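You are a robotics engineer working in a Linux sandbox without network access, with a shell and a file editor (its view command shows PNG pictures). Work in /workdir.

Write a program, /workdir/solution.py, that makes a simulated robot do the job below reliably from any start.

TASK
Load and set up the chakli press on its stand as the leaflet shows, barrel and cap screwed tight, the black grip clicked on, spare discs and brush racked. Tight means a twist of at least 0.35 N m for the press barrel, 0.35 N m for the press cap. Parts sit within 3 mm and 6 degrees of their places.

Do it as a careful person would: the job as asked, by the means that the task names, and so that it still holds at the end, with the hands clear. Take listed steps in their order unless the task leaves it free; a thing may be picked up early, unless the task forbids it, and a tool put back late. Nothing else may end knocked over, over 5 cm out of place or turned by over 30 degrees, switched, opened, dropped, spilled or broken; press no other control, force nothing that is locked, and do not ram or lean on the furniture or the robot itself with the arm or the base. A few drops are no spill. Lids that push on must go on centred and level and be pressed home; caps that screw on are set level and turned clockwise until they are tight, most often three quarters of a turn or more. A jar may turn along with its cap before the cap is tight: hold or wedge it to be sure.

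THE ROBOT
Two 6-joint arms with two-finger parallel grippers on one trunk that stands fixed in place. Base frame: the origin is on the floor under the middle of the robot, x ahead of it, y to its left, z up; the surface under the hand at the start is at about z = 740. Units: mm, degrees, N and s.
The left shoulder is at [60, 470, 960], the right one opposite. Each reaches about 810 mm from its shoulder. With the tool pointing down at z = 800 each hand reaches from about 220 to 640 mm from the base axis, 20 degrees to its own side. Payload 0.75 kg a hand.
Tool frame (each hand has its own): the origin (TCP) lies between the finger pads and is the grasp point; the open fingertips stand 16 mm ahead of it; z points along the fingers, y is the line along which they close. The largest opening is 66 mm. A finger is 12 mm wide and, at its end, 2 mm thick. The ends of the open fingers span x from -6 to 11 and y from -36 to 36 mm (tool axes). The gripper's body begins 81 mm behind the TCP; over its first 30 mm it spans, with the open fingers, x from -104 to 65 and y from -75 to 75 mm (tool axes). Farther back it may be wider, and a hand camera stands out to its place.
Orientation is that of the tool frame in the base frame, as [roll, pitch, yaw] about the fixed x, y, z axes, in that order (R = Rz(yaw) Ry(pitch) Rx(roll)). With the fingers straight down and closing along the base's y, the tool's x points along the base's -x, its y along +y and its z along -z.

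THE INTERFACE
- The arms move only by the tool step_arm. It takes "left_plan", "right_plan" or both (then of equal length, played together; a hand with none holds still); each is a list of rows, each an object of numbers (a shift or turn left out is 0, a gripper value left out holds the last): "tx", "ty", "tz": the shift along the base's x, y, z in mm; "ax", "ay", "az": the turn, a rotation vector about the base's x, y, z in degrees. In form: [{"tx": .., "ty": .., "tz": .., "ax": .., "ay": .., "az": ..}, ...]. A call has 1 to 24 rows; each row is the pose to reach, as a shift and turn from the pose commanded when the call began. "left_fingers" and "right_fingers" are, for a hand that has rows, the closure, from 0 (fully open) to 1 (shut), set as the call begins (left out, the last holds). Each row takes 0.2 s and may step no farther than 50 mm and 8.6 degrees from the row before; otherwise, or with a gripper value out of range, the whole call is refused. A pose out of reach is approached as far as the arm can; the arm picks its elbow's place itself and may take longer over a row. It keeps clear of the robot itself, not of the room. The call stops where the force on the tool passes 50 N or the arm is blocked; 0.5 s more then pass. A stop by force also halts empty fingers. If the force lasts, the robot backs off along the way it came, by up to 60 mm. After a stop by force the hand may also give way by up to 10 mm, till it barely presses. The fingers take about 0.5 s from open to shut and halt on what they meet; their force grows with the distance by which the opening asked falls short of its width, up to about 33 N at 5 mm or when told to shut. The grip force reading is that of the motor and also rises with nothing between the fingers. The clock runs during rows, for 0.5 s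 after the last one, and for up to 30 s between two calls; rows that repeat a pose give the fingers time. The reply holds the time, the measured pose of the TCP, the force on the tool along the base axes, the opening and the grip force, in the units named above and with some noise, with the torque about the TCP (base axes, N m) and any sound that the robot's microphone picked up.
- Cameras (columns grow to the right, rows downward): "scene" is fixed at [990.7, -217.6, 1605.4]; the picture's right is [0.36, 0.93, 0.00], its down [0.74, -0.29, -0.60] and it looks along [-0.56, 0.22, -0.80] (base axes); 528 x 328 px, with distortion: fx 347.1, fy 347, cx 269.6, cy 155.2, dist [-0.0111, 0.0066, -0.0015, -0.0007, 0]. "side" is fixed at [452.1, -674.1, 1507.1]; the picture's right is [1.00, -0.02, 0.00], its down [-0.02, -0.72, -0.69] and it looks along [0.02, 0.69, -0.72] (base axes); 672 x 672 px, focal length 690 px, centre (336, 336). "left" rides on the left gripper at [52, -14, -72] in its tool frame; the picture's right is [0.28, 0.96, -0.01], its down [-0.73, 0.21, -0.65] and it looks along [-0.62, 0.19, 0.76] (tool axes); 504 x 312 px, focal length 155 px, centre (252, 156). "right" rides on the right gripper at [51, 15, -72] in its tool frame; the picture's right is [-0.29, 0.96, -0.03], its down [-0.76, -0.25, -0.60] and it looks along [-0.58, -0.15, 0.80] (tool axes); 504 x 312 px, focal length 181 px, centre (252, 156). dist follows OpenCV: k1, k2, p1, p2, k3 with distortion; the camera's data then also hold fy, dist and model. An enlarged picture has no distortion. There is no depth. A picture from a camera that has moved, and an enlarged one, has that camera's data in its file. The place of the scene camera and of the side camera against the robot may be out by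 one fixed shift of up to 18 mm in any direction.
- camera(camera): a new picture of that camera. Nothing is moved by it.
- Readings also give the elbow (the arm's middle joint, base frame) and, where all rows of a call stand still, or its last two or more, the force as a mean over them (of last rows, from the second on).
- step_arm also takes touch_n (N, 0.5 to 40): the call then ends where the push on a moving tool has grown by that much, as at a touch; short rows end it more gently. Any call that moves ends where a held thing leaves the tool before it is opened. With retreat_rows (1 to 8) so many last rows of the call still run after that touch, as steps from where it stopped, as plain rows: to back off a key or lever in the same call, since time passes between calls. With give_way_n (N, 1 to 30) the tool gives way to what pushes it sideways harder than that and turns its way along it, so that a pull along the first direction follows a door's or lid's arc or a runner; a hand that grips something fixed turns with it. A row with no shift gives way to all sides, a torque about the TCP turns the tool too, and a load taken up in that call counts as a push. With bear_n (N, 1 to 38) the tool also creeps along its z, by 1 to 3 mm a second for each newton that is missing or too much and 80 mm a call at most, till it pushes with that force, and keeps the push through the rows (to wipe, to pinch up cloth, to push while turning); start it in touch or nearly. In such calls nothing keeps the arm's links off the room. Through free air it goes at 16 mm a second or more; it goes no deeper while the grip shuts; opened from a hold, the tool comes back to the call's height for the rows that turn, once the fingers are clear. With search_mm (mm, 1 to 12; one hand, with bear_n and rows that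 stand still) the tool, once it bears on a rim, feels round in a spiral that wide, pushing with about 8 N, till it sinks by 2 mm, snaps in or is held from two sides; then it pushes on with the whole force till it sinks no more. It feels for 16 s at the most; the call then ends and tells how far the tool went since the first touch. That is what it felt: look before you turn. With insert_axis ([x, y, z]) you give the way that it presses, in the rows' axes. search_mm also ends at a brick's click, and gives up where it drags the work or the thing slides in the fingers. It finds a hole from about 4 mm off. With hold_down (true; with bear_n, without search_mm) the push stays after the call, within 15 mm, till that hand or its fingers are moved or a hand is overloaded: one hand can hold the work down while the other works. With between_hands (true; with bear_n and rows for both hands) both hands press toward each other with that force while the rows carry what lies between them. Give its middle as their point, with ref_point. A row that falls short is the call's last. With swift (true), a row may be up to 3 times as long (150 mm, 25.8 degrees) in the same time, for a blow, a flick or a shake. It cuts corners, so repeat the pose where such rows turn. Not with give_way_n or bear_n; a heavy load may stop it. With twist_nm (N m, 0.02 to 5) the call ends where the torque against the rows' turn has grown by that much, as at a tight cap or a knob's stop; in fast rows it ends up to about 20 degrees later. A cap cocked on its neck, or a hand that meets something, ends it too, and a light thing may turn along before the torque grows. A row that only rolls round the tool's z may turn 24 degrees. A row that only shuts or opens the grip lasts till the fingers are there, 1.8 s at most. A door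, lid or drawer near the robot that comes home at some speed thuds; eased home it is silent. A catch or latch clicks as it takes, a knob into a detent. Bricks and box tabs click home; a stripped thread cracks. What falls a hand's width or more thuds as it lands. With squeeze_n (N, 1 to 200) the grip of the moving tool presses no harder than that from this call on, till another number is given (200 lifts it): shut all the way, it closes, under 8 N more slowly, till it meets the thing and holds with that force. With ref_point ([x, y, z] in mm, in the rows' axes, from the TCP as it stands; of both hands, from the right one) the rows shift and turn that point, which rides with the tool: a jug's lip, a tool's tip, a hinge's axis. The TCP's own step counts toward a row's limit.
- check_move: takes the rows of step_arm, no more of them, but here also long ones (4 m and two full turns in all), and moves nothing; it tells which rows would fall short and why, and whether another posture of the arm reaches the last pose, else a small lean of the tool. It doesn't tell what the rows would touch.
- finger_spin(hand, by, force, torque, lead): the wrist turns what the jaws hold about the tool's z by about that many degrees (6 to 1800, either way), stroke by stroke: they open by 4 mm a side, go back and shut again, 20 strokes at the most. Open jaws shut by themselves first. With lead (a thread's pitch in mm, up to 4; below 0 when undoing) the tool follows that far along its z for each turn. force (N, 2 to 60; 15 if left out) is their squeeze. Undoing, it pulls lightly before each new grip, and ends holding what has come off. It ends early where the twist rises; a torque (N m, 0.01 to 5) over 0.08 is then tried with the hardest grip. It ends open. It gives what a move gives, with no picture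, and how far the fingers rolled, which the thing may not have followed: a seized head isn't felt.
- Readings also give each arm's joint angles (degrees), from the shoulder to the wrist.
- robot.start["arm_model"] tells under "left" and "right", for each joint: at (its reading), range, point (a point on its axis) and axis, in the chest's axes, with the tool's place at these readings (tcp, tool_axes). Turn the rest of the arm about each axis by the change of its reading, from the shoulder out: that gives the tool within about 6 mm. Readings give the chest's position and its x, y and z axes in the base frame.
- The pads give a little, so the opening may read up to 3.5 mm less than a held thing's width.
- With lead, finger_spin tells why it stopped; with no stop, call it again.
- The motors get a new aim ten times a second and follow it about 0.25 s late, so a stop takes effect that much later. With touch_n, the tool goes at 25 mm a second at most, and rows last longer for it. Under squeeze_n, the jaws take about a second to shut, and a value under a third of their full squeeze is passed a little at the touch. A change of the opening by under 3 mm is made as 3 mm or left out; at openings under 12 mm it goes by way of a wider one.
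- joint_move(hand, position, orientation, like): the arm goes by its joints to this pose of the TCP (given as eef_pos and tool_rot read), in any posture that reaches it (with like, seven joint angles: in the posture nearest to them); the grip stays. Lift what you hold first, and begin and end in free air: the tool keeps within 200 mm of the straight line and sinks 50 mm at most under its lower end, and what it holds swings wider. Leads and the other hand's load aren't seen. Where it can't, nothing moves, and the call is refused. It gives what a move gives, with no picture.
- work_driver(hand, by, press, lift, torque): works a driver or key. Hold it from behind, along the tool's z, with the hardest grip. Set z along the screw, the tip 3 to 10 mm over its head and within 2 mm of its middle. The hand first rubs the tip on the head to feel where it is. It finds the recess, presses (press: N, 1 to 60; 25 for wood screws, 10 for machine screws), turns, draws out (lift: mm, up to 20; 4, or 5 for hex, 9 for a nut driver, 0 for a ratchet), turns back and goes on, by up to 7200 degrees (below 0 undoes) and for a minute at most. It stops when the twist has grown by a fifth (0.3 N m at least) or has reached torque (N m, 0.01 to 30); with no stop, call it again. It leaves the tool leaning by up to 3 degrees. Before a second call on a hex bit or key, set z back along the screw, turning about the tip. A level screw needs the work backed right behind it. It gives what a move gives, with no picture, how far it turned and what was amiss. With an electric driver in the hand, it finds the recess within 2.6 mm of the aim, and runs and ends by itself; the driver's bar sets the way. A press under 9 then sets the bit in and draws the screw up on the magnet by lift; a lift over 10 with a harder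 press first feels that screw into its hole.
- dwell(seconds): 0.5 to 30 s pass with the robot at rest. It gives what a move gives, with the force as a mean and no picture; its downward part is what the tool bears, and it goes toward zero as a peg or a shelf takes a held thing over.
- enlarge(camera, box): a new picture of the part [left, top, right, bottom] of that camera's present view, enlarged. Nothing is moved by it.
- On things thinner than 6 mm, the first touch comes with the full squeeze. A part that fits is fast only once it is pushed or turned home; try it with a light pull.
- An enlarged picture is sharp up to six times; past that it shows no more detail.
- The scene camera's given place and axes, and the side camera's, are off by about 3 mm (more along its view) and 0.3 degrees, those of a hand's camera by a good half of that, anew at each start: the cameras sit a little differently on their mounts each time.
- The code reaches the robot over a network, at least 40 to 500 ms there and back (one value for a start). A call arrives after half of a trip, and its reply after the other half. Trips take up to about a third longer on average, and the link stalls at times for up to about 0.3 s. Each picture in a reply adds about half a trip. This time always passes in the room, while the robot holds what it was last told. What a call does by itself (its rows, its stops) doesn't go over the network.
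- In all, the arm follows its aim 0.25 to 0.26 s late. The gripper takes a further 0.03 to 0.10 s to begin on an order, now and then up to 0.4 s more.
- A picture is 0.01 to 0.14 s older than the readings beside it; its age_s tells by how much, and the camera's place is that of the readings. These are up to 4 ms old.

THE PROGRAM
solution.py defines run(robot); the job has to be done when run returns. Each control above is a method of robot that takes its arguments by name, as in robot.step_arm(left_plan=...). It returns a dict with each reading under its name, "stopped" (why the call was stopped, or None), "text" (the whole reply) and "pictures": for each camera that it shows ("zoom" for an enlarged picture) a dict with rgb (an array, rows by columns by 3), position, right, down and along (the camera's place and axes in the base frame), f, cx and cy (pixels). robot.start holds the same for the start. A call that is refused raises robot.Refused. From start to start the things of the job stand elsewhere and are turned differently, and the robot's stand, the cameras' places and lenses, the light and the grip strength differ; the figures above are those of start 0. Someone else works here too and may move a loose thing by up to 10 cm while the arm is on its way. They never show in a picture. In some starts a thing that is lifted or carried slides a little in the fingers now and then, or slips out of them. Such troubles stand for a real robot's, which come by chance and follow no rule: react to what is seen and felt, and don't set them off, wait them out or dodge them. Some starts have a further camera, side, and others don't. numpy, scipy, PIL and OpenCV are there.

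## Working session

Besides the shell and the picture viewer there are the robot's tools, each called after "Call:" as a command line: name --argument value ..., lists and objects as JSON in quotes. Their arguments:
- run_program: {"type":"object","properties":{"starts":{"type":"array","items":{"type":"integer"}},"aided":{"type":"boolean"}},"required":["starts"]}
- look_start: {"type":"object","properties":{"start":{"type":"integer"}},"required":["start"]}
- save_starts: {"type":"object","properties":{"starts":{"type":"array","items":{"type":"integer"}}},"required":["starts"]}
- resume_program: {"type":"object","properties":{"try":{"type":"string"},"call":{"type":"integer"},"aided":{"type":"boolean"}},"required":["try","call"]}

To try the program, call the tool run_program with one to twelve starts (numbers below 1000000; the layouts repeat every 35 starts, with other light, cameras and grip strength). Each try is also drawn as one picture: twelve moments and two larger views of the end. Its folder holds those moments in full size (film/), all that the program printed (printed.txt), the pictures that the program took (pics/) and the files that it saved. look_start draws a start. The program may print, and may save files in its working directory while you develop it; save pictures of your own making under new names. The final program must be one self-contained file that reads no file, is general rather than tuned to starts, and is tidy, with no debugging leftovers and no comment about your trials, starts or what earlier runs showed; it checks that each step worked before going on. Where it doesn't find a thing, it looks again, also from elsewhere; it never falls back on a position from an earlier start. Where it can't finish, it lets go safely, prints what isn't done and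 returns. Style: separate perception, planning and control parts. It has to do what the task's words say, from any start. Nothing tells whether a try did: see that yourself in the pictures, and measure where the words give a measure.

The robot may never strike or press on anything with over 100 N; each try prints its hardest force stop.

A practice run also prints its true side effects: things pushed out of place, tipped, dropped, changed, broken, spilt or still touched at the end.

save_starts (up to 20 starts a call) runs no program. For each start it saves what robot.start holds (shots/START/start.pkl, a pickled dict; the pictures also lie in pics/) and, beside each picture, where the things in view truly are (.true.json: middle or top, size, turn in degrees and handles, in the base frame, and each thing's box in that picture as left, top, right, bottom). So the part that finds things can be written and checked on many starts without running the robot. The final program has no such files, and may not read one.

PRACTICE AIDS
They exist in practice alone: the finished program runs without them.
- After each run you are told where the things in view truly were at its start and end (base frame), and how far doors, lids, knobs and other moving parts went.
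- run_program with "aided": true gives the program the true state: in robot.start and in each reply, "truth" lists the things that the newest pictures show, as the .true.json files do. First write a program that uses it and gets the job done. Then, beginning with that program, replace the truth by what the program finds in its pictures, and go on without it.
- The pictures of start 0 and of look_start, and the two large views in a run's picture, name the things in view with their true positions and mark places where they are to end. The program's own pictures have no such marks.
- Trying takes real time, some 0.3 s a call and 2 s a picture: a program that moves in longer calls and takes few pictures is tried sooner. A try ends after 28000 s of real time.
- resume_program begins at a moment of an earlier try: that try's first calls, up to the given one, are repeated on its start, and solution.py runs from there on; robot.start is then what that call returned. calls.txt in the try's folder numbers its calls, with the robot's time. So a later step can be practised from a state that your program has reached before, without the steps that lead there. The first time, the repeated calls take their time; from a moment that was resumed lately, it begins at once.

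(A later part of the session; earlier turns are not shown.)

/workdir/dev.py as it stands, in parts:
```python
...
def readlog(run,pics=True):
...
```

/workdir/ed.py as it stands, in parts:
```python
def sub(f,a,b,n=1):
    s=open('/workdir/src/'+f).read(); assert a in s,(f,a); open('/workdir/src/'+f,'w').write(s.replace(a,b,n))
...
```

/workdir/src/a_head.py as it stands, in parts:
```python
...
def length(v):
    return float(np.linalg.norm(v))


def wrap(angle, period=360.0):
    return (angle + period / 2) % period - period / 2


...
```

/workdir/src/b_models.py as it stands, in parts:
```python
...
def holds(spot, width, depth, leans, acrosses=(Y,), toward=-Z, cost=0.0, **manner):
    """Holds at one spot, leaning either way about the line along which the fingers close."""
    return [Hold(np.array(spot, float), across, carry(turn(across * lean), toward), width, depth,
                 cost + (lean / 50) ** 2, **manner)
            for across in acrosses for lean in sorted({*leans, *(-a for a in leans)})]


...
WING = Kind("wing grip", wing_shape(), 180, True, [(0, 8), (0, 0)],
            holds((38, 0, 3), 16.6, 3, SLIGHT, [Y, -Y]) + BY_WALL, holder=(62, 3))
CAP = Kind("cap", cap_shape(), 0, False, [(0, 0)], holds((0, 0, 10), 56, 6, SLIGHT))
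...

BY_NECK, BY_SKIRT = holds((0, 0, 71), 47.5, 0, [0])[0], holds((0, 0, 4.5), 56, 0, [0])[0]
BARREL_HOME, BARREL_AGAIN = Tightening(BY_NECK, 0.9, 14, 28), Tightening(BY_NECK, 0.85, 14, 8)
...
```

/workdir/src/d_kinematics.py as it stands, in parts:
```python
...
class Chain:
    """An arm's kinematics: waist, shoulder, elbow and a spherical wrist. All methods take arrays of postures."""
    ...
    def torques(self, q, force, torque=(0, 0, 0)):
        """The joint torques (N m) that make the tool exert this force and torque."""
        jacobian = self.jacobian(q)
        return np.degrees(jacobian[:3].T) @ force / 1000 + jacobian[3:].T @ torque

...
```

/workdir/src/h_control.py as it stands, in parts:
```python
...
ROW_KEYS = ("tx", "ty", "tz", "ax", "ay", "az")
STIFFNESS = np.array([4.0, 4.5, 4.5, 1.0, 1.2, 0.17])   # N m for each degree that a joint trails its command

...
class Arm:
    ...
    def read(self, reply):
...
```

```bash
cd /workdir && grep -h -n "STOPPED" runs/028*/log.txt | head -30; for s in 7 19 20 5 18; do echo "== $s"; ./lg 028_start$s | grep -n -E "drag|closed stand|stand shift|stand now|STOPPED|MISHAP" | head -24; done
```

```text
273:[484 849s cpu40] STOPPED step_arm stopped in row 24 (right hand): the torque grew by the amount asked; the commanded pose is now the measured one
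326:[554 944s cpu41] STOPPED step_arm stopped in row 6 (left hand): the force on the tool passed its limit at 50 N (the readings are from after the stop); the commanded pose is now the measured one
234:[431 807s cpu43] STOPPED step_arm stopped in row 23 (right hand): the torque grew by the amount asked; the commanded pose is now the measured one
292:[507 912s cpu45] STOPPED step_arm stopped in row 4 (right hand): the torque grew by the amount asked; the commanded pose is now the measured one
395:[685 1247s cpu50] STOPPED step_arm stopped in row 24 (right hand): the torque grew by the amount asked; the commanded pose is now the measured one
225:[434 770s cpu34] STOPPED step_arm stopped in row 15 (right hand): the torque grew by the amount asked; the commanded pose is now the measured one
386:[660 1173s cpu43] STOPPED step_arm stopped in row 17 (left hand): the torque grew by the amount asked; the commanded pose is now the measured one
446:[740 1291s cpu45] STOPPED step_arm stopped in row 3 (left hand): the torque grew by the amount asked; the commanded pose is now the measured one
534:[889 1581s cpu49] STOPPED step_arm stopped in row 22 (left hand): the torque grew by the amount asked; the commanded pose is now the measured one
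67:[166 294s cpu31] STOPPED step_arm stopped in row 1 (right hand): the force on the tool passed its limit at 50 N (the readings are from after the stop); the commanded pose is now the measured one
239:[454 815s cpu40] STOPPED step_arm stopped in row 24 (right hand): the torque grew by the amount asked; the commanded pose is now the measured one
297:[536 936s cpu41] STOPPED step_arm stopped in row 3 (right hand): the torque grew by the amount asked; the commanded pose is now the measured one
385:[701 1265s cpu46] STOPPED step_arm stopped in row 24 (right hand): the torque grew by the amount asked; the commanded pose is now the measured one
69:[167 312s cpu27] STOPPED step_arm stopped in row 1 (left hand): the force on the tool passed its limit at 50 N (the readings are from after the stop); the commanded pose is now the measured one
424:[701 1266s cpu41] STOPPED step_arm stopped in row 10 (left hand): the torque grew by the amount asked; the commanded pose is now the measured one
473:[761 1352s cpu42] STOPPED step_arm stopped in row 2 (left hand): the force on the tool passed its limit at 50 N (the readings are from after the stop); the commanded pose is now the measured one
307:[603 1143s cpu60] STOPPED step_arm stopped in row 14 (left hand): the torque grew by the amount asked; the commanded pose is now the measured one
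368:[685 1264s cpu62] STOPPED step_arm stopped in row 3 (left hand): the torque grew by the amount asked; the commanded pose is now the measured one
454:[834 1558s cpu66] STOPPED step_arm stopped in row 11 (left hand): the torque grew by the amount asked; the commanded pose is now the measured one
213:[399 729s cpu33] STOPPED step_arm stopped in row 23 (left hand): the torque grew by the amount asked; the commanded pose is now the measured one
276:[484 843s cpu34] STOPPED step_arm stopped in row 3 (left hand): the torque grew by the amount asked; the commanded pose is now the measured one
365:[628 1101s cpu39] STOPPED step_arm stopped in row 24 (left hand): the torque grew by the amount asked; the commanded pose is now the measured one
47:[130 248s cpu28] STOPPED step_arm stopped in row 1 (right hand): the force on the tool passed its limit at 50 N (the readings are from after the stop); the commanded pose is now the measured one
55:[140 261s cpu29] STOPPED step_arm stopped in row 1 (right hand): the force on the tool passed its limit at 50 N (the readings are from after the stop); the commanded pose is now the measured one
154:[282 502s cpu36] STOPPED step_arm stopped in row 13 (right hand): the held thing left the tool; the commanded pose is now the measured one
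== 7
42:118 stand shift [-70. 40. -0.] [] 9.66 1.24
43:118 drag [-70. 40. -0.] 0.01
47:130 STOPPED step_arm stopped in row 1 (right hand): the force on the tool passed its limit at 50 N (the readings are from after the stop); the commanded pose is now the measured one
48:130 MISHAP the right arm was stopped: stopped in row 1 (right hand): the force on the tool passed its limit at 50 N (the readings are from after the stop); the commanded pose is now the measured one
49:130 stand shift [-70. 40. -0.] [] 9.72 1.26
50:130 drag [-70. 40. -0.] 0.01
55:140 STOPPED step_arm stopped in row 1 (right hand): the force on the tool passed its limit at 50 N (the readings are from after the stop); the commanded pose is now the measured one
56:140 MISHAP the right arm was stopped: stopped in row 1 (right hand): the force on the tool passed its limit at 50 N (the readings are from after the stop); the commanded pose is now the measured one
57:140 stand shift [-70. 40. -0.] [] 9.52 1.2
58:140 drag [-70. 40. -0.] 0.01
63:150 closed stand gap 49.7 of 51.57 [0.6 -0.7 -0.3 0.1 0.1 0.3]
64:152 dragged [10.89 -11.4 2.0 0.4 0.4 -2.5] 50.0 [12. 2.4 5.6]
65:153 dragged [7.43 -9.5 3.0 0.2 0.4 -2.1] 50.4 [6.9 -1.3 1.5]
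66:154 dragged [28.02 -21.3 2.6 0.1 0.2 -3.5] 49.7 [4.4 -13.3 18.7]
69:161 stand now [31.15 -22.5 -0.1 0. 0. -2.6]
70:161 stand shift [0. 0. 0.] [] 4.04 4.04
141:253 MISHAP the spare disc did not go in
154:282 STOPPED step_arm stopped in row 13 (right hand): the held thing left the tool; the commanded pose is now the measured one
155:282 MISHAP the right arm was stopped: stopped in row 13 (right hand): the held thing left the tool; the commanded pose is now the measured one
== 19
43:122 stand shift [-100. 10. -0.] [] 29.05 1.25
44:122 drag [-100. 10. -0.] 0.23
48:133 closed stand gap 55.0 of 55.88 [0.3 -0.2 -0.2 0.0 -0.1 -0.2]
49:135 dragged [15.84 -12.0 3.5 0.6 0.5 -3.5] 54.2 [18.3 9.5 3.9]
51:141 stand now [84.97 -16.7 -0.0 0. 0. -0.9]
52:141 stand shift [-80. 10. -0.] [] 17.58 1.49
53:141 drag [-80. 10. -0.] 0.12
57:149 closed stand gap 55.4 of 55.88 [0.2 0.1 0.3 -0.2 0.2 -0.2]
58:151 dragged [12.81 -10.3 2.3 0.6 0.5 -3.4] 54.2 [17.3 9. 4.7]
59:152 dragged [22.35 -17.0 4.2 0.6 0.2 -4.2] 53.8 [18.1 5.8 4.7]
61:158 stand now [52.22 -17.2 -0.1 0. 0. -1.8]
62:158 stand shift [-60. 20. -0.] [] 6.6 1.11
63:158 drag [-60. 20. -0.] 0.04
67:166 STOPPED step_arm stopped in row 1 (right hand): the force on the tool passed its limit at 50 N (the readings are from after the stop); the commanded pose is now the measured one
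68:166 MISHAP the right arm was stopped: stopped in row 1 (right hand): the force on the tool passed its limit at 50 N (the readings are from after the stop); the commanded pose is now the measured one
69:166 stand shift [-60. 20. -0.] [] 6.47 1.09
70:166 drag [-60. 20. -0.] 0.04
75:176 closed stand gap 55.0 of 55.88 [0.4 0.9 0.9 -0.1 -0.1 0.1]
76:178 dragged [17.67 -12.3 2.2 0.7 0.3 -3.4] 54.2 [16.1 6.5 3.3]
77:179 dragged [30.91 -20.0 4.2 0.7 -0.1 -4.5] 53.8 [17.3 2.7 5.]
80:186 stand now [35.37 -20.5 -0.1 0. 0. -2.3]
81:186 stand shift [0. 0. 0.] [] 3.56 3.56
239:454 STOPPED step_arm stopped in row 24 (right hand): the torque grew by the amount asked; the commanded pose is now the measured one
297:536 STOPPED step_arm stopped in row 3 (right hand): the torque grew by the amount asked; the commanded pose is now the measured one
== 20
43:122 stand shift [-150. 10. -0.] [] 76.8 1.25
44:122 drag [-150. 10. -0.] 1.15
48:132 closed stand gap 54.2 of 55.45 [-1.4 -0.7 -0.8 0.1 -0.1 -0.0]
49:134 dragged [5.28 8.5 0.3 0.1 0.8 1.5] 54.4 [13.5 -9.7 5.4]
50:135 dragged [13.12 13.2 1.3 0.1 0.9 3.2] 54.4 [14.3 -7.3 6.]
51:136 dragged [16.9 15.39 2.3 -0.0 0.7 3.3] 54.2 [12.6 -5.6 6.1]
53:142 stand now [80.88 7.5 -0.1 0. 0. -2.4]
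54:142 stand shift [-80. -10. -0.] [] 15.76 1.15
55:142 drag [-80. -10. -0.] 0.15
59:150 closed stand gap 54.4 of 55.45 [-0.5 -0.1 -1.1 -0.0 -0.0 0.2]
60:152 dragged [11.75 9.4 2.1 -0.4 0.8 2.6] 55.0 [12. -7.3 6.7]
61:153 dragged [21.72 15.5 3.6 -0.5 0.3 4.1] 54.7 [11.1 1.5 8.2]
63:159 stand now [52.35 16.1 -0.0 0. 0. -0.9]
64:159 stand shift [-50. -20. -0.] [] 6.02 1.26
65:159 drag [-50. -20. -0.] 0.1
69:167 STOPPED step_arm stopped in row 1 (left hand): the force on the tool passed its limit at 50 N (the readings are from after the stop); the commanded pose is now the measured one
70:167 MISHAP the left arm was stopped: stopped in row 1 (left hand): the force on the tool passed its limit at 50 N (the readings are from after the stop); the commanded pose is now the measured one
71:167 stand shift [-50. -20. -0.] [] 6.05 1.28
72:167 drag [-50. -20. -0.] 0.1
77:177 closed stand gap 55.0 of 55.45 [-0.7 0.1 -0.9 0.0 -0.1 0.0]
78:179 dragged [14.73 11.3 1.4 -0.2 0.5 3.0] 55.0 [11.9 -3.6 4.6]
79:180 dragged [18.15 12.7 3.0 -0.4 0.3 3.4] 54.8 [9.4 1.9 10.7]
81:186 stand now [15.34 9.3 0.2 0. 0. 0.0]
82:186 stand shift [0. 0. 0.] [] 2.04 2.04
== 5
46:160 stand shift [-60. -50. -0.] [] 37.36 10.86
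47:160 drag [-60. -50. -0.] 0.1
51:172 closed stand gap 53.0 of 54.1 [-0.18 0.3 -0.0 -0.0 -0.0 0.0]
52:174 dragged [19.35 17.7 0.0 -0.1 -0.0 2.4] 52.3 [14. 0.3 4.6]
54:180 stand now [59.86 49.4 -0.0 0. 0. -0.1]
55:180 stand shift [-60. -50. -0.] [] 37.16 10.79
56:180 drag [-60. -50. -0.] 0.1
60:188 closed stand gap 53.8 of 54.1 [-0.16 0.0 -0.1 -0.1 -0.1 -0.0]
61:190 dragged [18.92 17.6 0.3 -0.1 0.1 2.4] 53.0 [11.8 1.7 5.6]
63:196 stand now [60.07 49.9 0.0 0. 0. -0.0]
64:196 stand shift [-60. -50. -0.] [] 37.17 10.8
65:196 drag [-60. -50. -0.] 0.1
69:204 closed stand gap 53.0 of 54.1 [0.3 0.47 0.1 -0.0 0.2 -0.1]
70:206 dragged [16.62 16.2 0.6 -0.1 0.1 2.3] 52.6 [12.5 0.5 3.4]
72:212 stand now [58.09 48.8 -0.1 0. 0. -0.2]
73:212 stand shift [-60. -50. -0.] [] 36.13 10.33
74:212 drag [-60. -50. -0.] 0.1
78:220 closed stand gap 53.4 of 54.1 [-0.18 0.3 -0.1 -0.1 0.1 -0.2]
79:222 dragged [18.17 17.3 0.5 -0.0 0.1 2.1] 53.0 [10.1 2.8 4.4]
81:228 stand now [59.3 49.86 0.2 0. 0. -0.1]
82:228 stand shift [-60. -40. -0.] [] 35.83 11.41
83:228 drag [-60. -40. -0.] 0.07
87:236 closed stand gap 52.3 of 54.1 [-0.14 0.2 0.5 -0.0 -0.1 0.0]
88:238 dragged [14.65 13.1 1.8 -0.5 0.0 2.2] 53.0 [12.3 -0.9 4.3]
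== 18
44:126 stand shift [-50. 10. -0.] [] 41.18 11.84
45:126 drag [-50. 10. -0.] 0.43
49:135 closed stand gap 55.4 of 55.85 [-0.9 -0.0 -1.0 -0.0 0.0 -0.0]
50:137 dragged [-0.19 6.1 0.0 0.4 1.0 0.9] 55.1 [10.8 -7.1 6.]
51:138 dragged [2.58 8.9 0.3 0.3 0.9 1.5] 55.1 [10.3 -7.1 6.3]
53:144 stand now [4.82 7.7 -0.4 0. 0. 2.3]
54:144 stand shift [-10. -10. -0.] [] 13.33 10.12
55:144 drag [-10. -10. -0.] 0.11
59:152 closed stand gap 55.1 of 55.85 [-0.3 0.0 -0.6 -0.0 -0.0 0.2]
60:154 dragged [8.68 10.0 0.2 -0.2 0.4 1.0] 55.1 [0.4 8.3 13.6]
62:160 stand now [9.64 10.2 -0.5 0. 0. 0.0]
63:160 stand shift [-10. -10. -0.] [] 13.24 10.04
64:160 drag [-10. -10. -0.] 0.11
68:168 closed stand gap 55.1 of 55.85 [-0.1 0.5 -0.7 0.0 0.0 0.1]
69:170 dragged [9.79 9.7 0.7 -0.2 0.2 0.4] 54.8 [6.1 3. 18.1]
71:176 stand now [10.25 10.0 0.4 0. 0. -0.0]
72:176 stand shift [-10. -10. -0.] [] 13.32 10.11
73:176 drag [-10. -10. -0.] 0.11
77:184 closed stand gap 54.5 of 55.85 [-0.6 0.2 -0.5 0.1 -0.0 -0.0]
78:186 dragged [9.17 9.8 0.4 -0.1 0.5 1.2] 54.8 [-0.9 9.8 15.4]
80:192 stand now [10.38 9.5 0.2 0. 0. -0.0]
81:192 stand shift [-10. -10. -0.] [] 13.41 10.2
82:192 drag [-10. -10. -0.] 0.11
86:200 closed stand gap 54.8 of 55.85 [-0.7 0.5 -0.6 0.1 -0.0 -0.0]
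```

```bash
cd /workdir && cat tx.py tl.py tz.py ty.py; cat runs/028_start7/printed.txt | head -40
```

```text
import sys; sys.path.insert(0,'/workdir')
from dev import *
run,a,b=sys.argv[1],int(sys.argv[2]),int(sys.argv[3]); i=-1
for n,k,r in readlog(run,False):
    if n=='note': continue
    i+=1
    if a<=i<=b and n not in('enlarge','camera'):
        t=r['text']
        if len(sys.argv)>4: print(i,t)
        elif 'heard' in t or 'sound' in t: print(i,[l for l in t.split('\n') if 'heard' in l or 'sound' in l])
"""tl.py RUN arm a b : tracking error per call"""
import sys; from dev import *
i=-1;a,b=map(int,sys.argv[3:5])
for n,k,r in readlog(sys.argv[1],False):
    if n!='note':
        i+=1
        if n=='joint_move' and k['hand']==sys.argv[2] and a<=i<=b: print(i,'jump')
        continue
    if k=='lag' and r[0]==sys.argv[2] and a<=i<=b:
        _,q,d,lag,goal,dq,sp,learn=r
        print(i,q.round().astype(int),'err',(q-goal).round(1),'lag',lag.round(1),d.astype(int),int(learn))
import sys; sys.path.insert(0,'/workdir')
from dev import *
run,a,b=sys.argv[1],int(sys.argv[2]),int(sys.argv[3]); i=-1; last=None
for n,k,r in readlog(run,False):
    if n=='note': continue
    i+=1
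    if not a<=i<=b or not r.get('truth'): continue
    s=' '.join(f"{w}{[int(x) for x in t['centre']]} y{t['yaw']:.0f} t{t['tilt']}|" for w in sys.argv[4:] for t in r.get('truth',[]) if w in t['name'])
    h=k.get('hand') or ('left' if 'left_plan' in k else 'right')
    if s!=last: print(i,s,r.get(h+'_eef_pos',''),r.get(h+'_ft_force',''))
    last=s
import sys; sys.path.insert(0,'/workdir')
from dev import *
# ty.py RUN from to names : z and yaw only, when changed
run,a,b=sys.argv[1],int(sys.argv[2]),int(sys.argv[3]); i=-1; last=None
for n,k,r in readlog(run,False):
    if n=='note': continue
    i+=1
    if not a<=i<=b or not r.get('truth'): continue
    s=' '.join(f"{w} z{t['centre'][2]} y{t['yaw']} t{t['tilt']}|" for w in sys.argv[4:] for t in r.get('truth',[]) if w in t['name'])
    if s!=last: print(i,n[:4],s)
    last=s
Stopped, because the barrel cannot be reached. Not done: barrel, dough, plunger, wing grip, cap, black grip, brush.
```

```bash
cd /workdir && cat > tc.py <<'E'
"""tc.py RUN a b [thing] : compact call dump"""
import sys; from dev import *
i=-1;a,b=map(int,sys.argv[2:4])
for n,k,r in readlog(sys.argv[1],False):
    if n=='note': continue
    i+=1
    if a<=i<=b and n not in('enlarge','camera') and 'clock' in r:
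        h=k.get('hand') or ('left' if 'left_plan' in k else 'right'); P=k.get(h+'_plan',[{}])
        T=[t for t in r.get('truth') or [] if sys.argv[4:] and sys.argv[4] in t['name']]
        t=min(T,key=lambda t:length(np.array(r[h+'_eef_pos'])-t['centre'])) if T else None
        print(i,n[:4],h[0],len(P),np.array(list(P[-1].values())[:3]).round(0),{x:(round(y,2) if isinstance(y,float) else y) for x,y in k.items() if 'plan' not in x and x not in('hand','position','orientation','like')},'->',r[h+'_eef_pos'],'F',r[h+'_ft_force'],'gap',r[h+'_finger_gap'],r[h+'_grasp_force'],(r['stopped'] or '')[8:18],(t['centre'],t['yaw'],t['tilt']) if t else '')
    if i>b: break
E
python tc.py 028_start7 124 131 stand; python tc.py 028_start7 136 141 stand; python tc.py 028_start7 146 155 stand; python tc.py 028_start19 162 167 stand;  python tc.py 028_start20 163 168 stand; python tx.py 028_start7 130 130 1
```

```text
124 step r 7 [ -2.  -3. -49.] {} -> [424.4, -92.8, 817.3] F [1.3, 0.3, 2.3] gap 36.0 0.1  ([449.0, -83.0, 769.0], -69.0, 0)
126 step r 6 [  0.   0. -19.] {} -> [424.6, -92.9, 797.5] F [0.3, 0.3, 2.3] gap 36.0 0.1  ([449.0, -83.0, 769.0], -69.0, 0)
127 step r 8 [  0.  -0. -15.] {} -> [425.2, -92.5, 783.0] F [1.0, 1.8, 2.8] gap 36.0 0.0  ([449.0, -83.0, 769.0], -69.0, 0)
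128 step r 5 [-0. -0. -0.] {} -> [425.2, -92.6, 782.1] F [1.7, 1.1, 2.5] gap 36.0 0.1  ([449.0, -83.0, 769.0], -69.0, 0)
129 step r 5 [-1. -1. -5.] {} -> [425.2, -92.7, 781.7] F [-1.3, -1.7, 8.9] gap 36.0 0.1  ([449.0, -83.0, 769.0], -69.0, 0)
130 step r 4 [0. 0. 0.] {'right_fingers': 0.22, 'squeeze_n': 200} -> [424.3, -92.2, 782.8] F [-1.9, -1.8, 4.6] gap 49.3 0.1 in row 1 ( ([448.0, -82.0, 769.0], -69.0, 0)
131 step r 2 [0. 0. 0.] {'right_fingers': 0.46, 'squeeze_n': 200} -> [424.1, -92.0, 782.8] F [-0.7, 0.0, 0.5] gap 35.6 0.1  ([448.0, -82.0, 769.0], -69.0, 0)
137 step r 6 [  1.  -0. -19.] {} -> [425.2, -92.1, 797.8] F [-0.5, -0.2, 2.2] gap 35.6 0.0  ([448.0, -82.0, 769.0], -69.0, 0)
138 step r 8 [  0.  -0. -16.] {} -> [425.2, -92.5, 781.6] F [1.8, 1.0, 2.2] gap 35.6 0.0  ([448.0, -82.0, 769.0], -69.0, 0)
139 step r 5 [-2. -2. -6.] {} -> [425.4, -92.5, 781.4] F [-1.1, -1.7, 11.9] gap 35.6 0.0  ([448.0, -82.0, 769.0], -69.0, 0)
140 step r 4 [0. 0. 0.] {'right_fingers': 0.22, 'squeeze_n': 200} -> [423.8, -91.6, 782.9] F [-0.8, -1.6, 7.2] gap 49.3 0.0 in row 1 ( ([447.0, -81.0, 769.0], -69.0, 0)
141 step r 2 [0. 0. 0.] {'right_fingers': 0.46, 'squeeze_n': 200} -> [424.0, -91.1, 782.9] F [0.4, -0.2, 0.1] gap 35.3 0.1  ([447.0, -81.0, 769.0], -69.0, 0)
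147 step r 6 [  1.   0. -19.] {} -> [423.5, -92.4, 797.2] F [0.7, 0.8, 3.5] gap 35.3 0.1  ([447.0, -81.0, 769.0], -69.0, 0)
148 step r 8 [  0.  -0. -15.] {} -> [423.7, -92.6, 781.6] F [-0.3, -0.1, 6.6] gap 35.3 0.1  ([447.0, -81.0, 769.0], -69.0, 0)
149 step r 5 [-1. -2. -6.] {} -> [423.8, -92.6, 781.5] F [1.1, -1.3, 14.5] gap 35.3 0.1  ([447.0, -81.0, 769.0], -69.0, 0)
150 step r 4 [0. 0. 0.] {'right_fingers': 0.22, 'squeeze_n': 200} -> [423.9, -92.3, 782.3] F [-1.1, -1.7, 14.9] gap 49.7 0.0  ([448.0, -81.0, 769.0], -69.0, 0)
151 step r 2 [ 1. -1.  5.] {} -> [423.8, -92.4, 782.4] F [-1.2, -0.2, 8.8] gap 49.7 0.0  ([448.0, -81.0, 769.0], -69.0, 0)
152 step r 7 [-36.  23.   5.] {} -> [411.8, -90.6, 784.4] F [12.0, 2.4, 5.6] gap 50.0 0.0  ([438.0, -80.0, 769.0], -69.0, 0)
153 step r 9 [-23.  13.   0.] {} -> [385.1, -75.8, 785.4] F [6.9, -1.3, 1.5] gap 50.4 0.1  ([411.0, -67.0, 769.0], -71.0, 0)
154 step r 8 [-26.   8. -15.] {} -> [382.6, -74.6, 785.0] F [4.4, -13.3, 18.7] gap 49.7 0.0  ([409.0, -65.0, 769.0], -72.0, 0)
155 step r 2 [ 49. -21.  24.] {} -> [383.1, -75.0, 785.3] F [-2.5, -2.5, -1.4] gap 51.1 0.0  ([409.0, -65.0, 769.0], -72.0, 0)
163 step r 6 [ -2.   2. -20.] {} -> [413.3, -63.5, 797.4] F [-2.8, -2.6, 2.2] gap 39.4 0.0  ([412.0, -36.0, 770.0], 1.0, 0)
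164 step r 7 [  0.   0. -15.] {} -> [413.6, -62.8, 784.6] F [-0.1, 1.8, 1.8] gap 39.4 0.0  ([412.0, -36.0, 770.0], 1.0, 0)
165 step r 5 [-1. -2. -6.] {} -> [413.7, -62.8, 782.7] F [-2.9, -3.9, 9.3] gap 39.4 0.0  ([412.0, -36.0, 770.0], 1.0, 0)
166 step r 4 [0. 0. 0.] {'right_fingers': 0.15, 'squeeze_n': 200} -> [413.2, -62.4, 784.3] F [5.7, 5.2, -1.4] gap 48.4 0.1 in row 1 ( ([411.0, -36.0, 770.0], 1.0, 0)
167 step r 2 [0. 0. 0.] {'right_fingers': 0.4, 'squeeze_n': 200} -> [411.9, -61.7, 783.9] F [-0.5, -0.3, 1.1] gap 39.4 0.0  ([411.0, -36.0, 770.0], 1.0, 0)
164 step l 6 [  5.  -6. -15.] {} -> [378.0, 28.2, 790.1] F [-5.4, 5.6, 1.3] gap 39.7 0.1  ([406.0, 22.0, 762.0], -104.0, 0)
165 step l 8 [ -3.   4. -20.] {} -> [378.5, 28.4, 775.6] F [0.4, 0.1, 3.6] gap 39.7 0.1  ([406.0, 22.0, 762.0], -104.0, 0)
166 step l 5 [-2.  2. -6.] {} -> [378.5, 28.3, 775.5] F [0.1, 0.3, 10.9] gap 39.6 0.1  ([406.0, 22.0, 762.0], -104.0, 0)
167 step l 4 [0. 0. 0.] {'left_fingers': 0.16, 'squeeze_n': 200} -> [378.2, 28.5, 776.2] F [-3.3, 4.3, 2.8] gap 55.0 0.0 in row 1 ( ([406.0, 22.0, 762.0], -104.0, 0)
168 step l 2 [0. 0. 0.] {'left_fingers': 0.4, 'squeeze_n': 200} -> [379.1, 28.9, 776.1] F [-0.4, 1.1, 0.8] gap 39.8 0.1  ([406.0, 22.0, 762.0], -104.0, 0)
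130 clock: 247.5
left_eef_pos: [332.5, 572.1, 999.9]
left_tool_rot: [-179.8, -2.8, -159.5]
left_ft_force: [-1.0, -0.6, -1.7]
left_mean force: [0.57, -0.01, -4.03]
left_ft_torque: [0.12, -0.08, -0.03]
left_finger_gap: 65.9
left_grasp_force: 0.2
left_joint angles: [-20.7, -9.7, 0.0, 112.5, 0.2, 80.1, -0.3]
left_elbow: [68.0, 472.9, 1266.1]
right_eef_pos: [424.3, -92.2, 782.8]
right_tool_rot: [176.6, 0.0, -131.4]
right_ft_force: [-1.9, -1.8, 4.6]
right_mean force: [-1.79, -1.5, 10.94]
right_ft_torque: [-0.06, -0.32, -0.03]
right_finger_gap: 49.3
right_grasp_force: 0.1
right_joint angles: [44.8, 46.9, 0.0, 70.8, 3.8, 62.6, -5.6]
right_elbow: [244.2, -287.1, 1121.9]
right joints allow a turn about the tool's z of: [180.0, -170.0]
chest position: [-0.3, 0.1, 960.1]
chest axes: [[1.0, 0.0, 0.0002], [0.0, 1.0, 0.0], [-0.0002, 0.0, 1.0]]
stops so far: 1, the hardest at 50 N
stopped in row 1 (right hand): the force on the tool passed its limit at 50 N (the readings are from after the stop); the commanded pose is now the measured one
```

```bash
cd /workdir && cat > exp/k1.py <<'E'
import sys; sys.path.insert(0,'/workdir')
from dev import *
for run,a,b in (('028_start5',165,240),('028_start19',128,182),('028_start20',128,182),('028_start7',146,156),('028_start18',130,140)):
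    i=-1
    for n,k,r in readlog(run,False):
        if n=='start': ch={h:Chain(r['arm_model'][h],r[h+'_eef_pos']) for h in('left','right')}
        if n!='note':
            i+=1
            if 'left_eef_pos' in r: last=r
            if i>b: break
            continue
        if k=='lag' and a<=i<=b:
            h,q,d,lag,goal,dq,sp,learn=r
            if np.abs(lag[0])>1:
                F=np.array(last[h+'_ft_force']);T=np.array(last[h+'_ft_torque'])
                st=[t for t in last['truth'] if 'stand' in t['name']][0]
                print(run[9:],i,'lag',lag.round(1),'tau',(-ch[h].torques(q,F,T)).round(1),'F',F,st['centre'],st['yaw'])
E
python exp/k1.py
```

```text
5 174 lag [ 4.2 -1.   0.5  1.2  0.2  0.7] tau [5.4 4.  4.5 1.4 1.9 0.1] F [14.   0.3  4.6] [441.0, 119.0, 769.0] -5.0
5 190 lag [ 4.2 -1.1  0.6  1.  -0.1  0.8] tau [5.1 4.  3.9 1.3 1.4 0.1] F [11.8  1.7  5.6] [441.0, 119.0, 769.0] -5.0
5 206 lag [ 3.9 -1.   0.4  1.  -0.   0.6] tau [4.9 3.2 3.8 1.3 1.7 0.1] F [12.5  0.5  3.4] [439.0, 118.0, 769.0] -5.0
5 222 lag [ 4.1 -1.1  0.6  1.1 -0.3  1. ] tau [4.8 3.2 2.9 1.3 1.1 0.1] F [10.1  2.8  4.4] [438.0, 117.0, 769.0] -5.0
5 238 lag [ 3.6 -0.8  0.3  1.1  0.2  0.4] tau [4.4 3.8 4.1 1.3 1.7 0. ] F [12.3 -0.9  4.3] [435.0, 116.0, 769.0] -6.0
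5 239 lag [5.6 1.1 0.3 1.1 0.3 0.8] tau [6.4 8.8 4.8 1.9 0.2 0.1] F [ 9.9  7.1 16.1] [431.0, 113.0, 769.0] -7.0
19 135 lag [-3.4 -0.8  1.3 -0.6  0.4  1. ] tau [-4.1  5.5  7.6 -0.7  4.   0.2] F [18.3  9.5  3.9] [441.0, -28.0, 770.0] 3.0
19 151 lag [-3.1 -0.7  0.9 -0.4  0.8  1. ] tau [-4.   5.7  7.5 -0.7  3.7  0.3] F [17.3  9.   4.7] [429.0, -33.0, 770.0] 3.0
19 152 lag [-4.3 -0.4  0.8 -0.7  0.7  0.7] tau [-5.4  5.2  6.9 -1.2  3.3  0.2] F [18.1  5.8  4.7] [413.0, -36.0, 770.0] 2.0
19 178 lag [-3.9 -0.9  0.9 -0.7  0.3  0.3] tau [-4.4  4.4  6.  -1.2  3.   0.1] F [16.1  6.5  3.3] [401.0, -38.0, 770.0] 0.0
19 179 lag [-5.5 -0.6  0.8 -1.1  0.3  0. ] tau [-6.3  4.7  5.6 -1.8  2.5  0.1] F [17.3  2.7  5. ] [387.0, -37.0, 770.0] -1.0
20 134 lag [ 2.2 -0.5  0.6  0.4  0.5 -0. ] tau [ 2.5  6.   6.7  0.7  3.1 -0.1] F [13.5 -9.7  5.4] [479.0, 9.0, 762.0] -101.0
20 135 lag [ 3.  -0.6  1.1  0.5  0.  -0.9] tau [ 3.9  6.   6.6  0.9  2.9 -0.2] F [14.3 -7.3  6. ] [458.0, 15.0, 762.0] -100.0
20 136 lag [ 3.5 -0.3  0.6  0.5  0.4 -0.5] tau [ 3.9  5.4  5.9  0.9  2.3 -0.2] F [12.6 -5.6  6.1] [434.0, 16.0, 762.0] -103.0
20 152 lag [ 3.1 -0.6  0.8  0.3  0.2 -0.1] tau [ 3.   5.9  6.2  0.8  2.6 -0.1] F [12.  -7.3  6.7] [421.0, 21.0, 762.0] -103.0
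20 153 lag [ 4.2 -0.2  0.3  0.8  0.7 -0.8] tau [ 5.5  5.6  4.4  1.4  1.5 -0.1] F [11.1  1.5  8.2] [406.0, 22.0, 762.0] -104.0
20 179 lag [ 3.5 -0.7  0.5  0.8 -0.1 -0.4] tau [ 4.2  4.2  4.6  1.   1.9 -0.1] F [11.9 -3.6  4.6] [397.0, 23.0, 762.0] -104.0
20 180 lag [ 3.8 -0.3  0.1  0.9  0.1 -0.6] tau [ 4.8  6.3  4.2  1.2  0.9 -0.1] F [ 9.4  1.9 10.7] [377.0, 15.0, 762.0] -104.0
7 152 lag [-3.3 -0.7  0.4 -0.9 -0.   0. ] tau [-3.7  4.5  4.7 -1.1  1.8 -0. ] F [12.   2.4  5.6] [438.0, -80.0, 769.0] -69.0
7 153 lag [-2.8 -0.4 -0.  -1.  -0.1  0.2] tau [-3.1  1.3  1.5 -1.2  0.6 -0.1] F [ 6.9 -1.3  1.5] [411.0, -67.0, 769.0] -71.0
7 154 lag [-5.4  0.8  0.8 -1.3 -0.5 -0.8] tau [-5.9  8.3  2.3 -1.8 -1.4 -0.2] F [  4.4 -13.3  18.7] [409.0, -65.0, 769.0] -72.0
18 137 lag [ 1.3 -0.6  0.9  0.3  0.1  0.1] tau [ 1.3  5.5  6.   0.6  2.5 -0.1] F [10.8 -7.1  6. ] [455.0, 57.0, 771.0] 161.0
18 138 lag [ 1.8 -0.5  0.8  0.2  0.2 -0.1] tau [ 1.2  5.4  6.1  0.5  2.4 -0.1] F [10.3 -7.1  6.3] [433.0, 64.0, 771.0] 162.0
```

```bash
cd /workdir && cat ed.py && cat > /tmp/e.py <<'E'
from ed import *
sub('src/h_control.py','[4.0, 4.5, 4.5, 1.0, 1.2, 0.17]','[1.2, 4.5, 4.5, 1.3, 4.5, 0.17]')
sub('src/b_models.py','holds((0, 0, 71), 47.5, 0, [0])','holds((0, 0, 73.5), 47.5, 0, [0])')
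sub('src/b_models.py','holds((38, 0, 3), 16.6','holds((39.5, 0, 3), 16.6')
E
python /tmp/e.py 2>&1 | tail -3; PYTHONSAFEPATH= python -c "exec(open('/tmp/e.py').read())"; python tc.py 028_start3 376 392 barrel; ./lg 028_start3 370 392; python tc.py 028_start7 396 410 barrel; ./lg 028_start7 392 410
```

```text
def sub(f,a,b,n=1):
    s=open('/workdir/src/'+f).read(); assert a in s,(f,a); open('/workdir/src/'+f,'w').write(s.replace(a,b,n))
def between(f,a,b,new):
    s=open('/workdir/src/'+f).read(); i=s.index(a); j=s.index(b,i+1) if b else len(s); open('/workdir/src/'+f,'w').write(s[:i]+new+s[j:])
    s=open('/workdir/src/'+f).read(); assert a in s,(f,a); open('/workdir/src/'+f,'w').write(s.replace(a,b,n))
      ~~~~^^^^^^^^^^^^^^^^^^^
FileNotFoundError: [Errno 2] No such file or directory: '/workdir/src/src/h_control.py'
376 step r 14 [ 137. -362.  102.] {} -> [459.8, -350.9, 972.5] F [8.0, 2.8, -1.4] gap 14.3 0.1  ([548.0, 356.0, 773.0], 30.0, 90)
377 step r 13 [-118. -213.   23.] {} -> [341.4, -564.7, 1001.4] F [5.2, -2.2, 0.5] gap 14.3 0.0  ([548.0, 356.0, 773.0], 30.0, 90)
378 join l 1 [] {} -> [336.6, 579.4, 998.0] F [-5.3, -2.3, -2.7] gap 65.9 0.0  ([548.0, 356.0, 773.0], 30.0, 90)
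379 step l 17 [ 216. -392. -143.] {} -> [552.7, 192.7, 850.7] F [-10.7, 5.7, 0.1] gap 65.9 0.0  ([548.0, 356.0, 773.0], 30.0, 90)
381 step l 6 [ -2.  -3. -48.] {} -> [553.5, 188.7, 807.6] F [1.8, -1.7, 3.0] gap 65.9 0.1  ([548.0, 356.0, 773.0], 30.0, 90)
383 step l 7 [  4.  -5. -18.] {} -> [554.5, 184.3, 786.1] F [-4.7, 2.6, 2.0] gap 65.9 0.0  ([548.0, 356.0, 773.0], 30.0, 90)
384 step l 7 [ -4.   2. -17.] {} -> [553.3, 184.5, 772.7] F [1.1, -0.3, 2.4] gap 65.9 0.0  ([548.0, 356.0, 773.0], 30.0, 90)
385 step l 4 [0. 0. 0.] {'left_fingers': 1.0, 'squeeze_n': 200} -> [553.2, 184.5, 772.5] F [-5.6, 2.5, 3.0] gap 57.8 32.8  ([627.0, 406.0, 764.0], -157.0, 87)
386 step l 14 [-155. -139.   28.] {} -> [397.4, 46.7, 797.7] F [2.5, -2.6, 0.1] gap 57.8 32.9  ([912.0, 458.0, 763.0], -8.0, 86)
388 step l 5 [2. 1. 6.] {} -> [398.6, 48.4, 803.1] F [-3.5, 4.5, 0.0] gap 57.8 33.8  ([913.0, 458.0, 763.0], -8.0, 86)
390 step l 6 [ 2. 40. 26.] {} -> [397.5, 89.5, 815.8] F [8.0, -9.4, -5.0] gap 57.8 33.3  ([913.0, 458.0, 763.0], -8.0, 86)
392 step l 6 [ -2. -41. -26.] {} -> [397.8, 49.6, 802.0] F [-7.4, 8.6, -0.6] gap 57.8 33.9  ([913.0, 458.0, 763.0], -8.0, 86)
371 see stand 0.71 [249] [-0.3 0.5 0.6 0.0]
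374 see spare disc 0.8 332 [0.88 0.4 -1.5] [0.0 0.0 0.1]
374 SITS spare disc [68.38 46.2 8.4] [0.2 -0.4 -0.6] 0.06
374 STEP ring 0.69 left [0. 0. 14.] [0. 0.1 -0.9] False [28. 54. 58. 7. 63. 125.]
380 see ring 0.83 727 [0.4 -0.0 0.2] [0.6 -0.0 0.1]
382 see ring 0.84 717 [-0.1 0.0 -0.1] [0.5 -0.0 0.0]
382 see ring 0.84 1445 [-0.0 0.0 -0.0] [0.6 -0.0 0.0]
383 settle [1.26 -0.4 1.4 -0.1 -0.4 0.0]
385 closed ring gap 57.8 of 58.41 [0.4 -0.1 -1.0 0.1 0.0 0.1]
387 held ring 0.81 675 57.8 [-0.6 0.1 5.8] [0.2 -0.1 -0.0]
389 held ring 0.8 675 57.8 [-0.03 0.0 0.0] [-0.0 -0.0 0.]
389 lookout [-31.36 21.5 -19.4]
391 see stand 0.71 [146] [0.0 -0.8 -0.0 0.0]
397 step r 21 [-150. -442.  115.] {} -> [343.6, -564.9, 999.6] F [6.2, -1.6, -0.1] gap 14.0 0.1  ([476.0, 232.0, 784.0], -6.0, 86)
398 join l 1 [] {} -> [331.8, 571.8, 1001.4] F [1.5, 1.4, -0.5] gap 65.9 0.0  ([476.0, 232.0, 784.0], -6.0, 86)
399 step l 18 [ 188. -469. -140.] {} -> [518.6, 107.6, 861.5] F [-5.2, 3.8, 2.0] gap 65.9 0.1  ([476.0, 232.0, 784.0], -6.0, 86)
401 step l 7 [ 13.  -4. -44.] {} -> [529.8, 101.8, 815.3] F [-6.3, 4.6, 1.2] gap 65.9 0.0  ([476.0, 232.0, 784.0], -6.0, 86)
403 step l 7 [  8.  -5. -20.] {} -> [537.2, 96.5, 794.5] F [-6.7, 5.9, 2.9] gap 65.9 0.0  ([476.0, 232.0, 784.0], -6.0, 86)
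404 step l 7 [  0.  -0. -13.] {} -> [537.5, 95.9, 782.1] F [-7.5, 5.6, 2.8] gap 65.9 0.0  ([476.0, 232.0, 784.0], -6.0, 86)
405 step l 4 [0. 0. 0.] {'left_fingers': 1.0, 'squeeze_n': 200} -> [537.6, 96.1, 782.1] F [-5.7, 3.8, 2.0] gap 54.7 33.2  ([476.0, 229.0, 784.0], -65.0, 86)
406 step l 16 [-156. -162.   25.] {} -> [385.4, -66.1, 808.9] F [0.6, -1.1, 0.6] gap 54.7 33.0  ([476.0, 229.0, 784.0], -69.0, 86)
409 step l 5 [  3.   2. -11.] {} -> [386.6, -64.2, 798.0] F [2.1, -2.3, 1.8] gap 54.7 32.7  ([476.0, 229.0, 784.0], -69.0, 86)
410 step l 7 [ 2. -3. -3.] {} -> [387.5, -63.9, 791.0] F [-4.4, 6.2, 1.6] gap 54.7 33.1  ([476.0, 229.0, 784.0], -69.0, 86)
393 see stand 0.8 [101] [0.44 -0.1 -0.4 0.1]
396 see spare disc 0.83 332 [0.0 -0.3 0.1] [0.0 0.0 -0.6]
396 SITS spare disc [68.49 45.8 9.0] [-0.2 0.2 0.0] 0.42
396 STEP ring 2.63 left [0. 0. 14.] [0. -0.4 -0.9] False [40. 50. 67. -5. 39. 12.]
400 see ring 0.83 715 [-0.0 0.1 -0.6] [-0.1 -0.2 -0.3]
402 see ring 0.82 700 [0.0 -0.0 0.0] [-0.1 -0.1 -0.0]
402 see ring 0.83 1417 [0.0 -0.0 0.0] [-0.1 -0.2 -0.0]
403 settle [-0.48 0.1 0.1 -0.1 0.0 0.0]
405 closed ring gap 54.7 of 55.59 [-0.3 -0.5 -0.6 0.1 -0.0 0.0]
407 held ring 0.86 650 54.7 [-0.1 0.2 0.2] [-0.1 -0.1 0.0]
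407 lookout [0. 0. 0.]
408 see stand 0.69 [108] [-0.2 0.1 0.2 -0.1]
409 settle [-0.66 0.4 -0.2 0.0 0.0 -0.1]
410 rim 0 [-0.58 0.3 -3.3] [0.1 0.1 0.1]Traceback (most recent call last):
  File "<string>", line 1, in <module>
    exec(open('/tmp/e.py').read())
    ~~~~^^^^^^^^^^^^^^^^^^^^^^^^^^
  File "<string>", line 2, in <module>
  File "/workdir/ed.py", line 2, in sub
    s=open('/workdir/src/'+f).read(); assert a in s,(f,a); open('/workdir/src/'+f,'w').write(s.replace(a,b,n))
      ~~~~^^^^^^^^^^^^^^^^^^^
FileNotFoundError: [Errno 2] No such file or directory: '/workdir/src/src/h_control.py'
```

```bash
cd /workdir && cat > e.py <<'E'
from ed import *
sub('h_control.py','[4.0, 4.5, 4.5, 1.0, 1.2, 0.17]','[1.2, 4.5, 4.5, 1.3, 4.5, 0.17]')
sub('b_models.py','holds((0, 0, 71), 47.5, 0, [0])','holds((0, 0, 73.5), 47.5, 0, [0])')
sub('b_models.py','holds((38, 0, 3), 16.6','holds((39.5, 0, 3), 16.6')
E
python e.py; cat > mv.py <<'E'
"""mv.py RUN.. : things that moved while no hand was near"""
import sys; from dev import *
for run in sys.argv[1:]:
    i=-1;last={};out=[];H0=None
    for n,k,r in readlog(run,False):
        if n=='note': continue
        i+=1
        if 'left_eef_pos' not in r: continue
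        H=np.array([r['left_eef_pos'],r['right_eef_pos']]); H0=H if H0 is None else H0
        for t in r.get('truth') or []:
            if 'centre' not in t: continue
            v=np.r_[t['centre'],t['yaw'],t['tilt']]; nm=t['name']
            if nm in last:
                d=wrap(v-last[nm]); d[:3]=(v-last[nm])[:3]
                far=min(np.linalg.norm(H-v[:3],axis=1).min(),np.linalg.norm(H0-last[nm][:3],axis=1).min())
                if (length(d[:3])>4 or (abs(d[3])>10 and v[4]>30) or abs(d[4])>10) and far>75 and 'stand' not in nm: out.append(f'{i}:{nm[-12:]}{d.astype(int)} far{far:.0f}{" close" if any("fingers" in x for x in k) else ""}')
            last[nm]=v
        H0=H
    print(os.path.basename(run),*out[:6],flush=True)
E
python mv.py runs/027* runs/028* 2>&1 | tr -s ' '
```

```text
027_start1 0:l press disc[31 -1 0 0 0] far318 0:l press disc[31 -2 0 0 0] far320 0:l press disc[32 -2 0 0 0] far326 0:l press disc[31 -2 0 0 0] far334 0:l press disc[31 -2 0 0 0] far345 1:l press disc[-156 9 0 0 0] far318
027_start10 0:l press disc[28 2 0 0 0] far310 0:l press disc[29 2 0 0 0] far314 0:l press disc[29 2 0 0 0] far320 0:l press disc[29 2 0 0 0] far329 0:l press disc[29 1 0 0 0] far340 1:l press disc[-144 -9 0 0 0] far310
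027_start13 0:l press disc[48 4 0 6 0] far268 0:l press disc[29 1 0 0 0] far268 0:l press disc[29 0 0 0 0] far272 0:l press disc[29 1 0 0 0] far280 0:l press disc[29 1 0 0 0] far289 1:l press disc[-164 -7 0 -6 0] far268
027_start15 0:l press disc[49 20 1 1 0] far315 0:l press disc[30 4 0 0 0] far328 0:l press disc[31 4 0 0 0] far341 0:l press disc[31 5 0 0 0] far357 0:l press disc[50 21 -1 5 0] far375 1:l press disc[-191 -54 0 -6 0] far315
027_start17 0:l press disc[30 -2 0 0 0] far251 0:l press disc[30 -1 0 0 0] far251 0:l press disc[30 -2 0 0 0] far254 0:l press disc[29 -1 0 0 0] far260 0:l press disc[30 -1 0 0 0] far270 1:l press disc[-149 7 0 0 0] far251
027_start2 0:l press disc[30 3 0 0 0] far267 0:l press disc[29 4 0 0 0] far277 0:l press disc[29 3 0 0 0] far288 0:l press disc[30 4 0 0 0] far302 0:l press disc[29 3 0 0 0] far319 1:l press disc[-147 -17 0 0 0] far267
027_start22 0:l press disc[ 48 -10 0 -1 0] far275 0:l press disc[28 2 0 0 0] far278 0:l press disc[29 2 0 0 0] far283 0:l press disc[28 2 0 0 0] far291 0:l press disc[47 11 0 2 0] far300 1:l press disc[-180 -7 0 -1 0] far275
027_start23 0:l press disc[30 -6 0 0 0] far274 0:l press disc[30 -5 0 0 0] far287 0:l press disc[30 -6 0 0 0] far302 0:l press disc[30 -6 0 0 0] far320 0:l press disc[30 -5 0 0 0] far339 1:l press disc[-150 28 0 0 0] far274
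027_start25 0:l press disc[30 -5 0 0 0] far269 0:l press disc[30 -5 0 0 0] far275 0:l press disc[30 -5 0 0 0] far284 0:l press disc[30 -5 0 0 0] far297 0:l press disc[30 -5 0 0 0] far311 1:l press disc[-150 25 0 0 0] far269
027_start32 0:l press disc[ 54 -11 0 8 0] far250 0:l press disc[32 -1 0 0 0] far240 0:l press disc[32 -2 0 0 0] far235 0:l press disc[31 -1 0 0 0] far233 0:l press disc[32 -2 0 0 0] far233 1:l press disc[-181 17 0 -8 0] far236
027_start8 0:l press disc[31 4 0 0 0] far350 0:l press disc[31 3 0 0 0] far363 0:l press disc[31 4 0 0 0] far378 0:l press disc[31 4 0 0 0] far395 0:l press disc[30 3 0 0 0] far413 1:l press disc[-154 -18 0 0 0] far350
027_start9 0:l press disc[56 -1 0 19 0] far282 0:l press disc[30 7 0 0 0] far292 0:l press disc[30 6 0 0 0] far302 0:l press disc[30 7 0 0 0] far314 0:l press disc[30 6 0 0 0] far329 1:l press disc[-176 -25 0 -19 0] far282
028_start0 0:l press disc[30 2 0 0 0] far208 0:l press disc[30 1 0 0 0] far212 0:l press disc[31 1 0 0 0] far221 0:l press disc[30 1 0 0 0] far233 0:l press disc[30 2 0 0 0] far248 1:l press disc[-151 -7 0 0 0] far208
028_start11 0:l press disc[29 0 0 0 0] far265 0:l press disc[29 -1 0 0 0] far271 0:l press disc[29 -1 0 0 0] far280 0:l press disc[29 -1 0 0 0] far292 0:l press disc[30 -1 0 0 0] far307 1:l press disc[-146 4 0 0 0] far265
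028_start14 0:l press disc[29 0 0 0 0] far232 0:l press disc[30 0 0 0 0] far227 0:l press disc[29 0 0 0 0] far226 0:l press disc[29 0 0 0 0] far226 0:l press disc[30 1 0 0 0] far229 1:l press disc[-147 -1 0 0 0] far235
028_start18 0:l press disc[31 0 0 0 0] far267 0:l press disc[31 -1 0 0 0] far279 0:l press disc[31 0 0 0 0] far294 0:l press disc[31 0 0 0 0] far311 0:l press disc[31 0 0 0 0] far330 1:l press disc[-155 1 0 0 0] far267
028_start19 0:l press disc[31 4 0 0 0] far244 0:l press disc[31 4 0 0 0] far248 0:l press disc[31 5 0 0 0] far256 0:l press disc[31 4 0 0 0] far267 0:l press disc[31 4 0 0 0] far282 1:l press disc[-155 -21 0 0 0] far244
028_start20 0:l press disc[31 -3 0 0 0] far227 0:l press disc[31 -3 0 0 0] far227 0:l press disc[31 -4 0 0 0] far231 0:l press disc[30 -3 0 0 0] far239 0:l press disc[31 -3 0 0 0] far251 1:l press disc[-154 16 0 0 0] far227
028_start21 0:l press disc[57 13 0 12 0] far344 0:l press disc[29 5 0 0 0] far364 0:l press disc[28 4 0 0 0] far378 0:l press disc[29 5 0 0 0] far394 0:l press disc[48 21 0 4 0] far411 1:l press disc[-191 -48 0 -16 0] far344
028_start3 0:l press disc[30 -6 0 0 0] far254 0:l press disc[29 -7 0 0 0] far257 0:l press disc[30 -6 0 0 0] far263 0:l press disc[29 -6 0 0 0] far273 0:l press disc[30 -7 0 0 0] far285 1:l press disc[-148 32 0 0 0] far254
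028_start4 0:l press disc[29 -1 0 0 0] far243 0:l press disc[29 -1 0 0 0] far243 0:l press disc[28 -2 0 0 0] far246 0:l press disc[29 -1 0 0 0] far252 0:l press disc[29 -1 0 0 0] far261 1:l press disc[-144 6 0 0 0] far244
028_start5 0:l press disc[30 4 0 0 0] far222 0:l press disc[30 4 0 0 0] far231 0:l press disc[30 4 0 0 0] far243 0:l press disc[30 4 0 0 0] far258 0:l press disc[30 4 0 0 0] far276 1:l press disc[-150 -20 0 0 0] far222
028_start6 0:l press disc[30 0 0 0 0] far271 0:l press disc[30 0 0 0 0] far281 0:l press disc[31 1 0 0 0] far294 0:l press disc[30 0 0 0 0] far310 0:l press disc[30 0 0 0 0] far327 1:l press disc[-151 -1 0 0 0] far271
028_start7 0:l press disc[28 4 0 0 0] far340 0:l press disc[29 3 0 0 0] far348 0:l press disc[28 4 0 0 0] far359 0:l press disc[29 4 0 0 0] far370 0:l press disc[28 4 0 0 0] far385 1:l press disc[-142 -19 0 0 0] far340
```

```bash
cd /workdir && cat > mv.py <<'E'
"""mv.py RUN.. : things that moved while no hand was near"""
import sys; from dev import *
for run in sys.argv[1:]:
    i=-1;last={};out=[];H0=None
    for n,k,r in readlog(run,False):
        if n=='note': continue
        i+=1
        if 'left_eef_pos' not in r: continue
        H=np.array([r['left_eef_pos'],r['right_eef_pos']]); H0=H if H0 is None else H0; cnt={}
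        for t in r.get('truth') or []:
            if 'centre' not in t: continue
            cnt[t['name']]=cnt.get(t['name'],0)+1
            v=np.r_[t['centre'],t['yaw'],t['tilt']]; nm=t['name']+str(cnt[t['name']])
            if nm in last:
                d=wrap(v-last[nm]); d[:3]=(v-last[nm])[:3]
                far=min(np.linalg.norm(H-v[:3],axis=1).min(),np.linalg.norm(H0-last[nm][:3],axis=1).min())
                if (length(d[:3])>4 or (abs(d[3])>10 and v[4]>30) or abs(d[4])>10) and far>75 and 'stand' not in nm: out.append(f'{i}:{nm[-12:]}{d.astype(int)} far{far:.0f}{" close" if any("fingers" in x for x in k) else ""}')
            last[nm]=v
        H0=H
    if out: print(os.path.basename(run),*out[:3],flush=True)
E
python mv.py runs/026* runs/027* runs/028* 2>&1 | tr -s ' '
```

```text
027_start1 449:ress barrel1[-2 -3 0 61 0] far207 close
027_start13 185:ress barrel1[ -1 -3 0 -60 0] far98
027_start17 351:ress barrel1[-2 -1 0 48 0] far139 close
027_start2 379:ress barrel1[-3 1 0 63 0] far151 close 660:press cap1[ 6 -2 0 -1 0] far118 close
027_start22 546: press ring1[-4 -1 16 1 0] far91 546:s star disc1[-4 -1 16 1 0] far92 547: press ring1[-39 0 52 0 0] far91
027_start25 440:ress barrel1[ 0 0 0 -24 0] far120 close 441:ress barrel1[ 0 -3 0 -38 0] far120
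027_start8 449:ress barrel1[ 1 -2 0 57 0] far115 close
028_start0 553: press ring1[-3 5 9 0 2] far97 553:s star disc1[-3 6 9 0 2] far99 554: press ring1[-17 14 -2 -1 -2] far96
028_start14 315:ress barrel1[ -3 -1 0 -63 0] far96 close 500: press ring1[-1 3 17 0 -1] far98 500:s star disc1[-1 2 16 0 -1] far100
028_start18 376:ress barrel1[ 0 -3 0 61 0] far163 close
028_start20 761:dough roll1[ 4 -5 -1 2 -1] far77
028_start21 486:ress barrel1[-2 0 0 57 0] far106 close 523: press disc6[ 4 -1 0 1 0] far100 close 685: press disc1[ 6 -3 0 -4 0] far127
028_start3 385:ress barrel1[ 79 50 -9 173 -3] far172 close 386:ress barrel1[285 52 -1 149 -1] far234
028_start7 405:ress barrel1[ 0 -3 0 -59 0] far146 close
```

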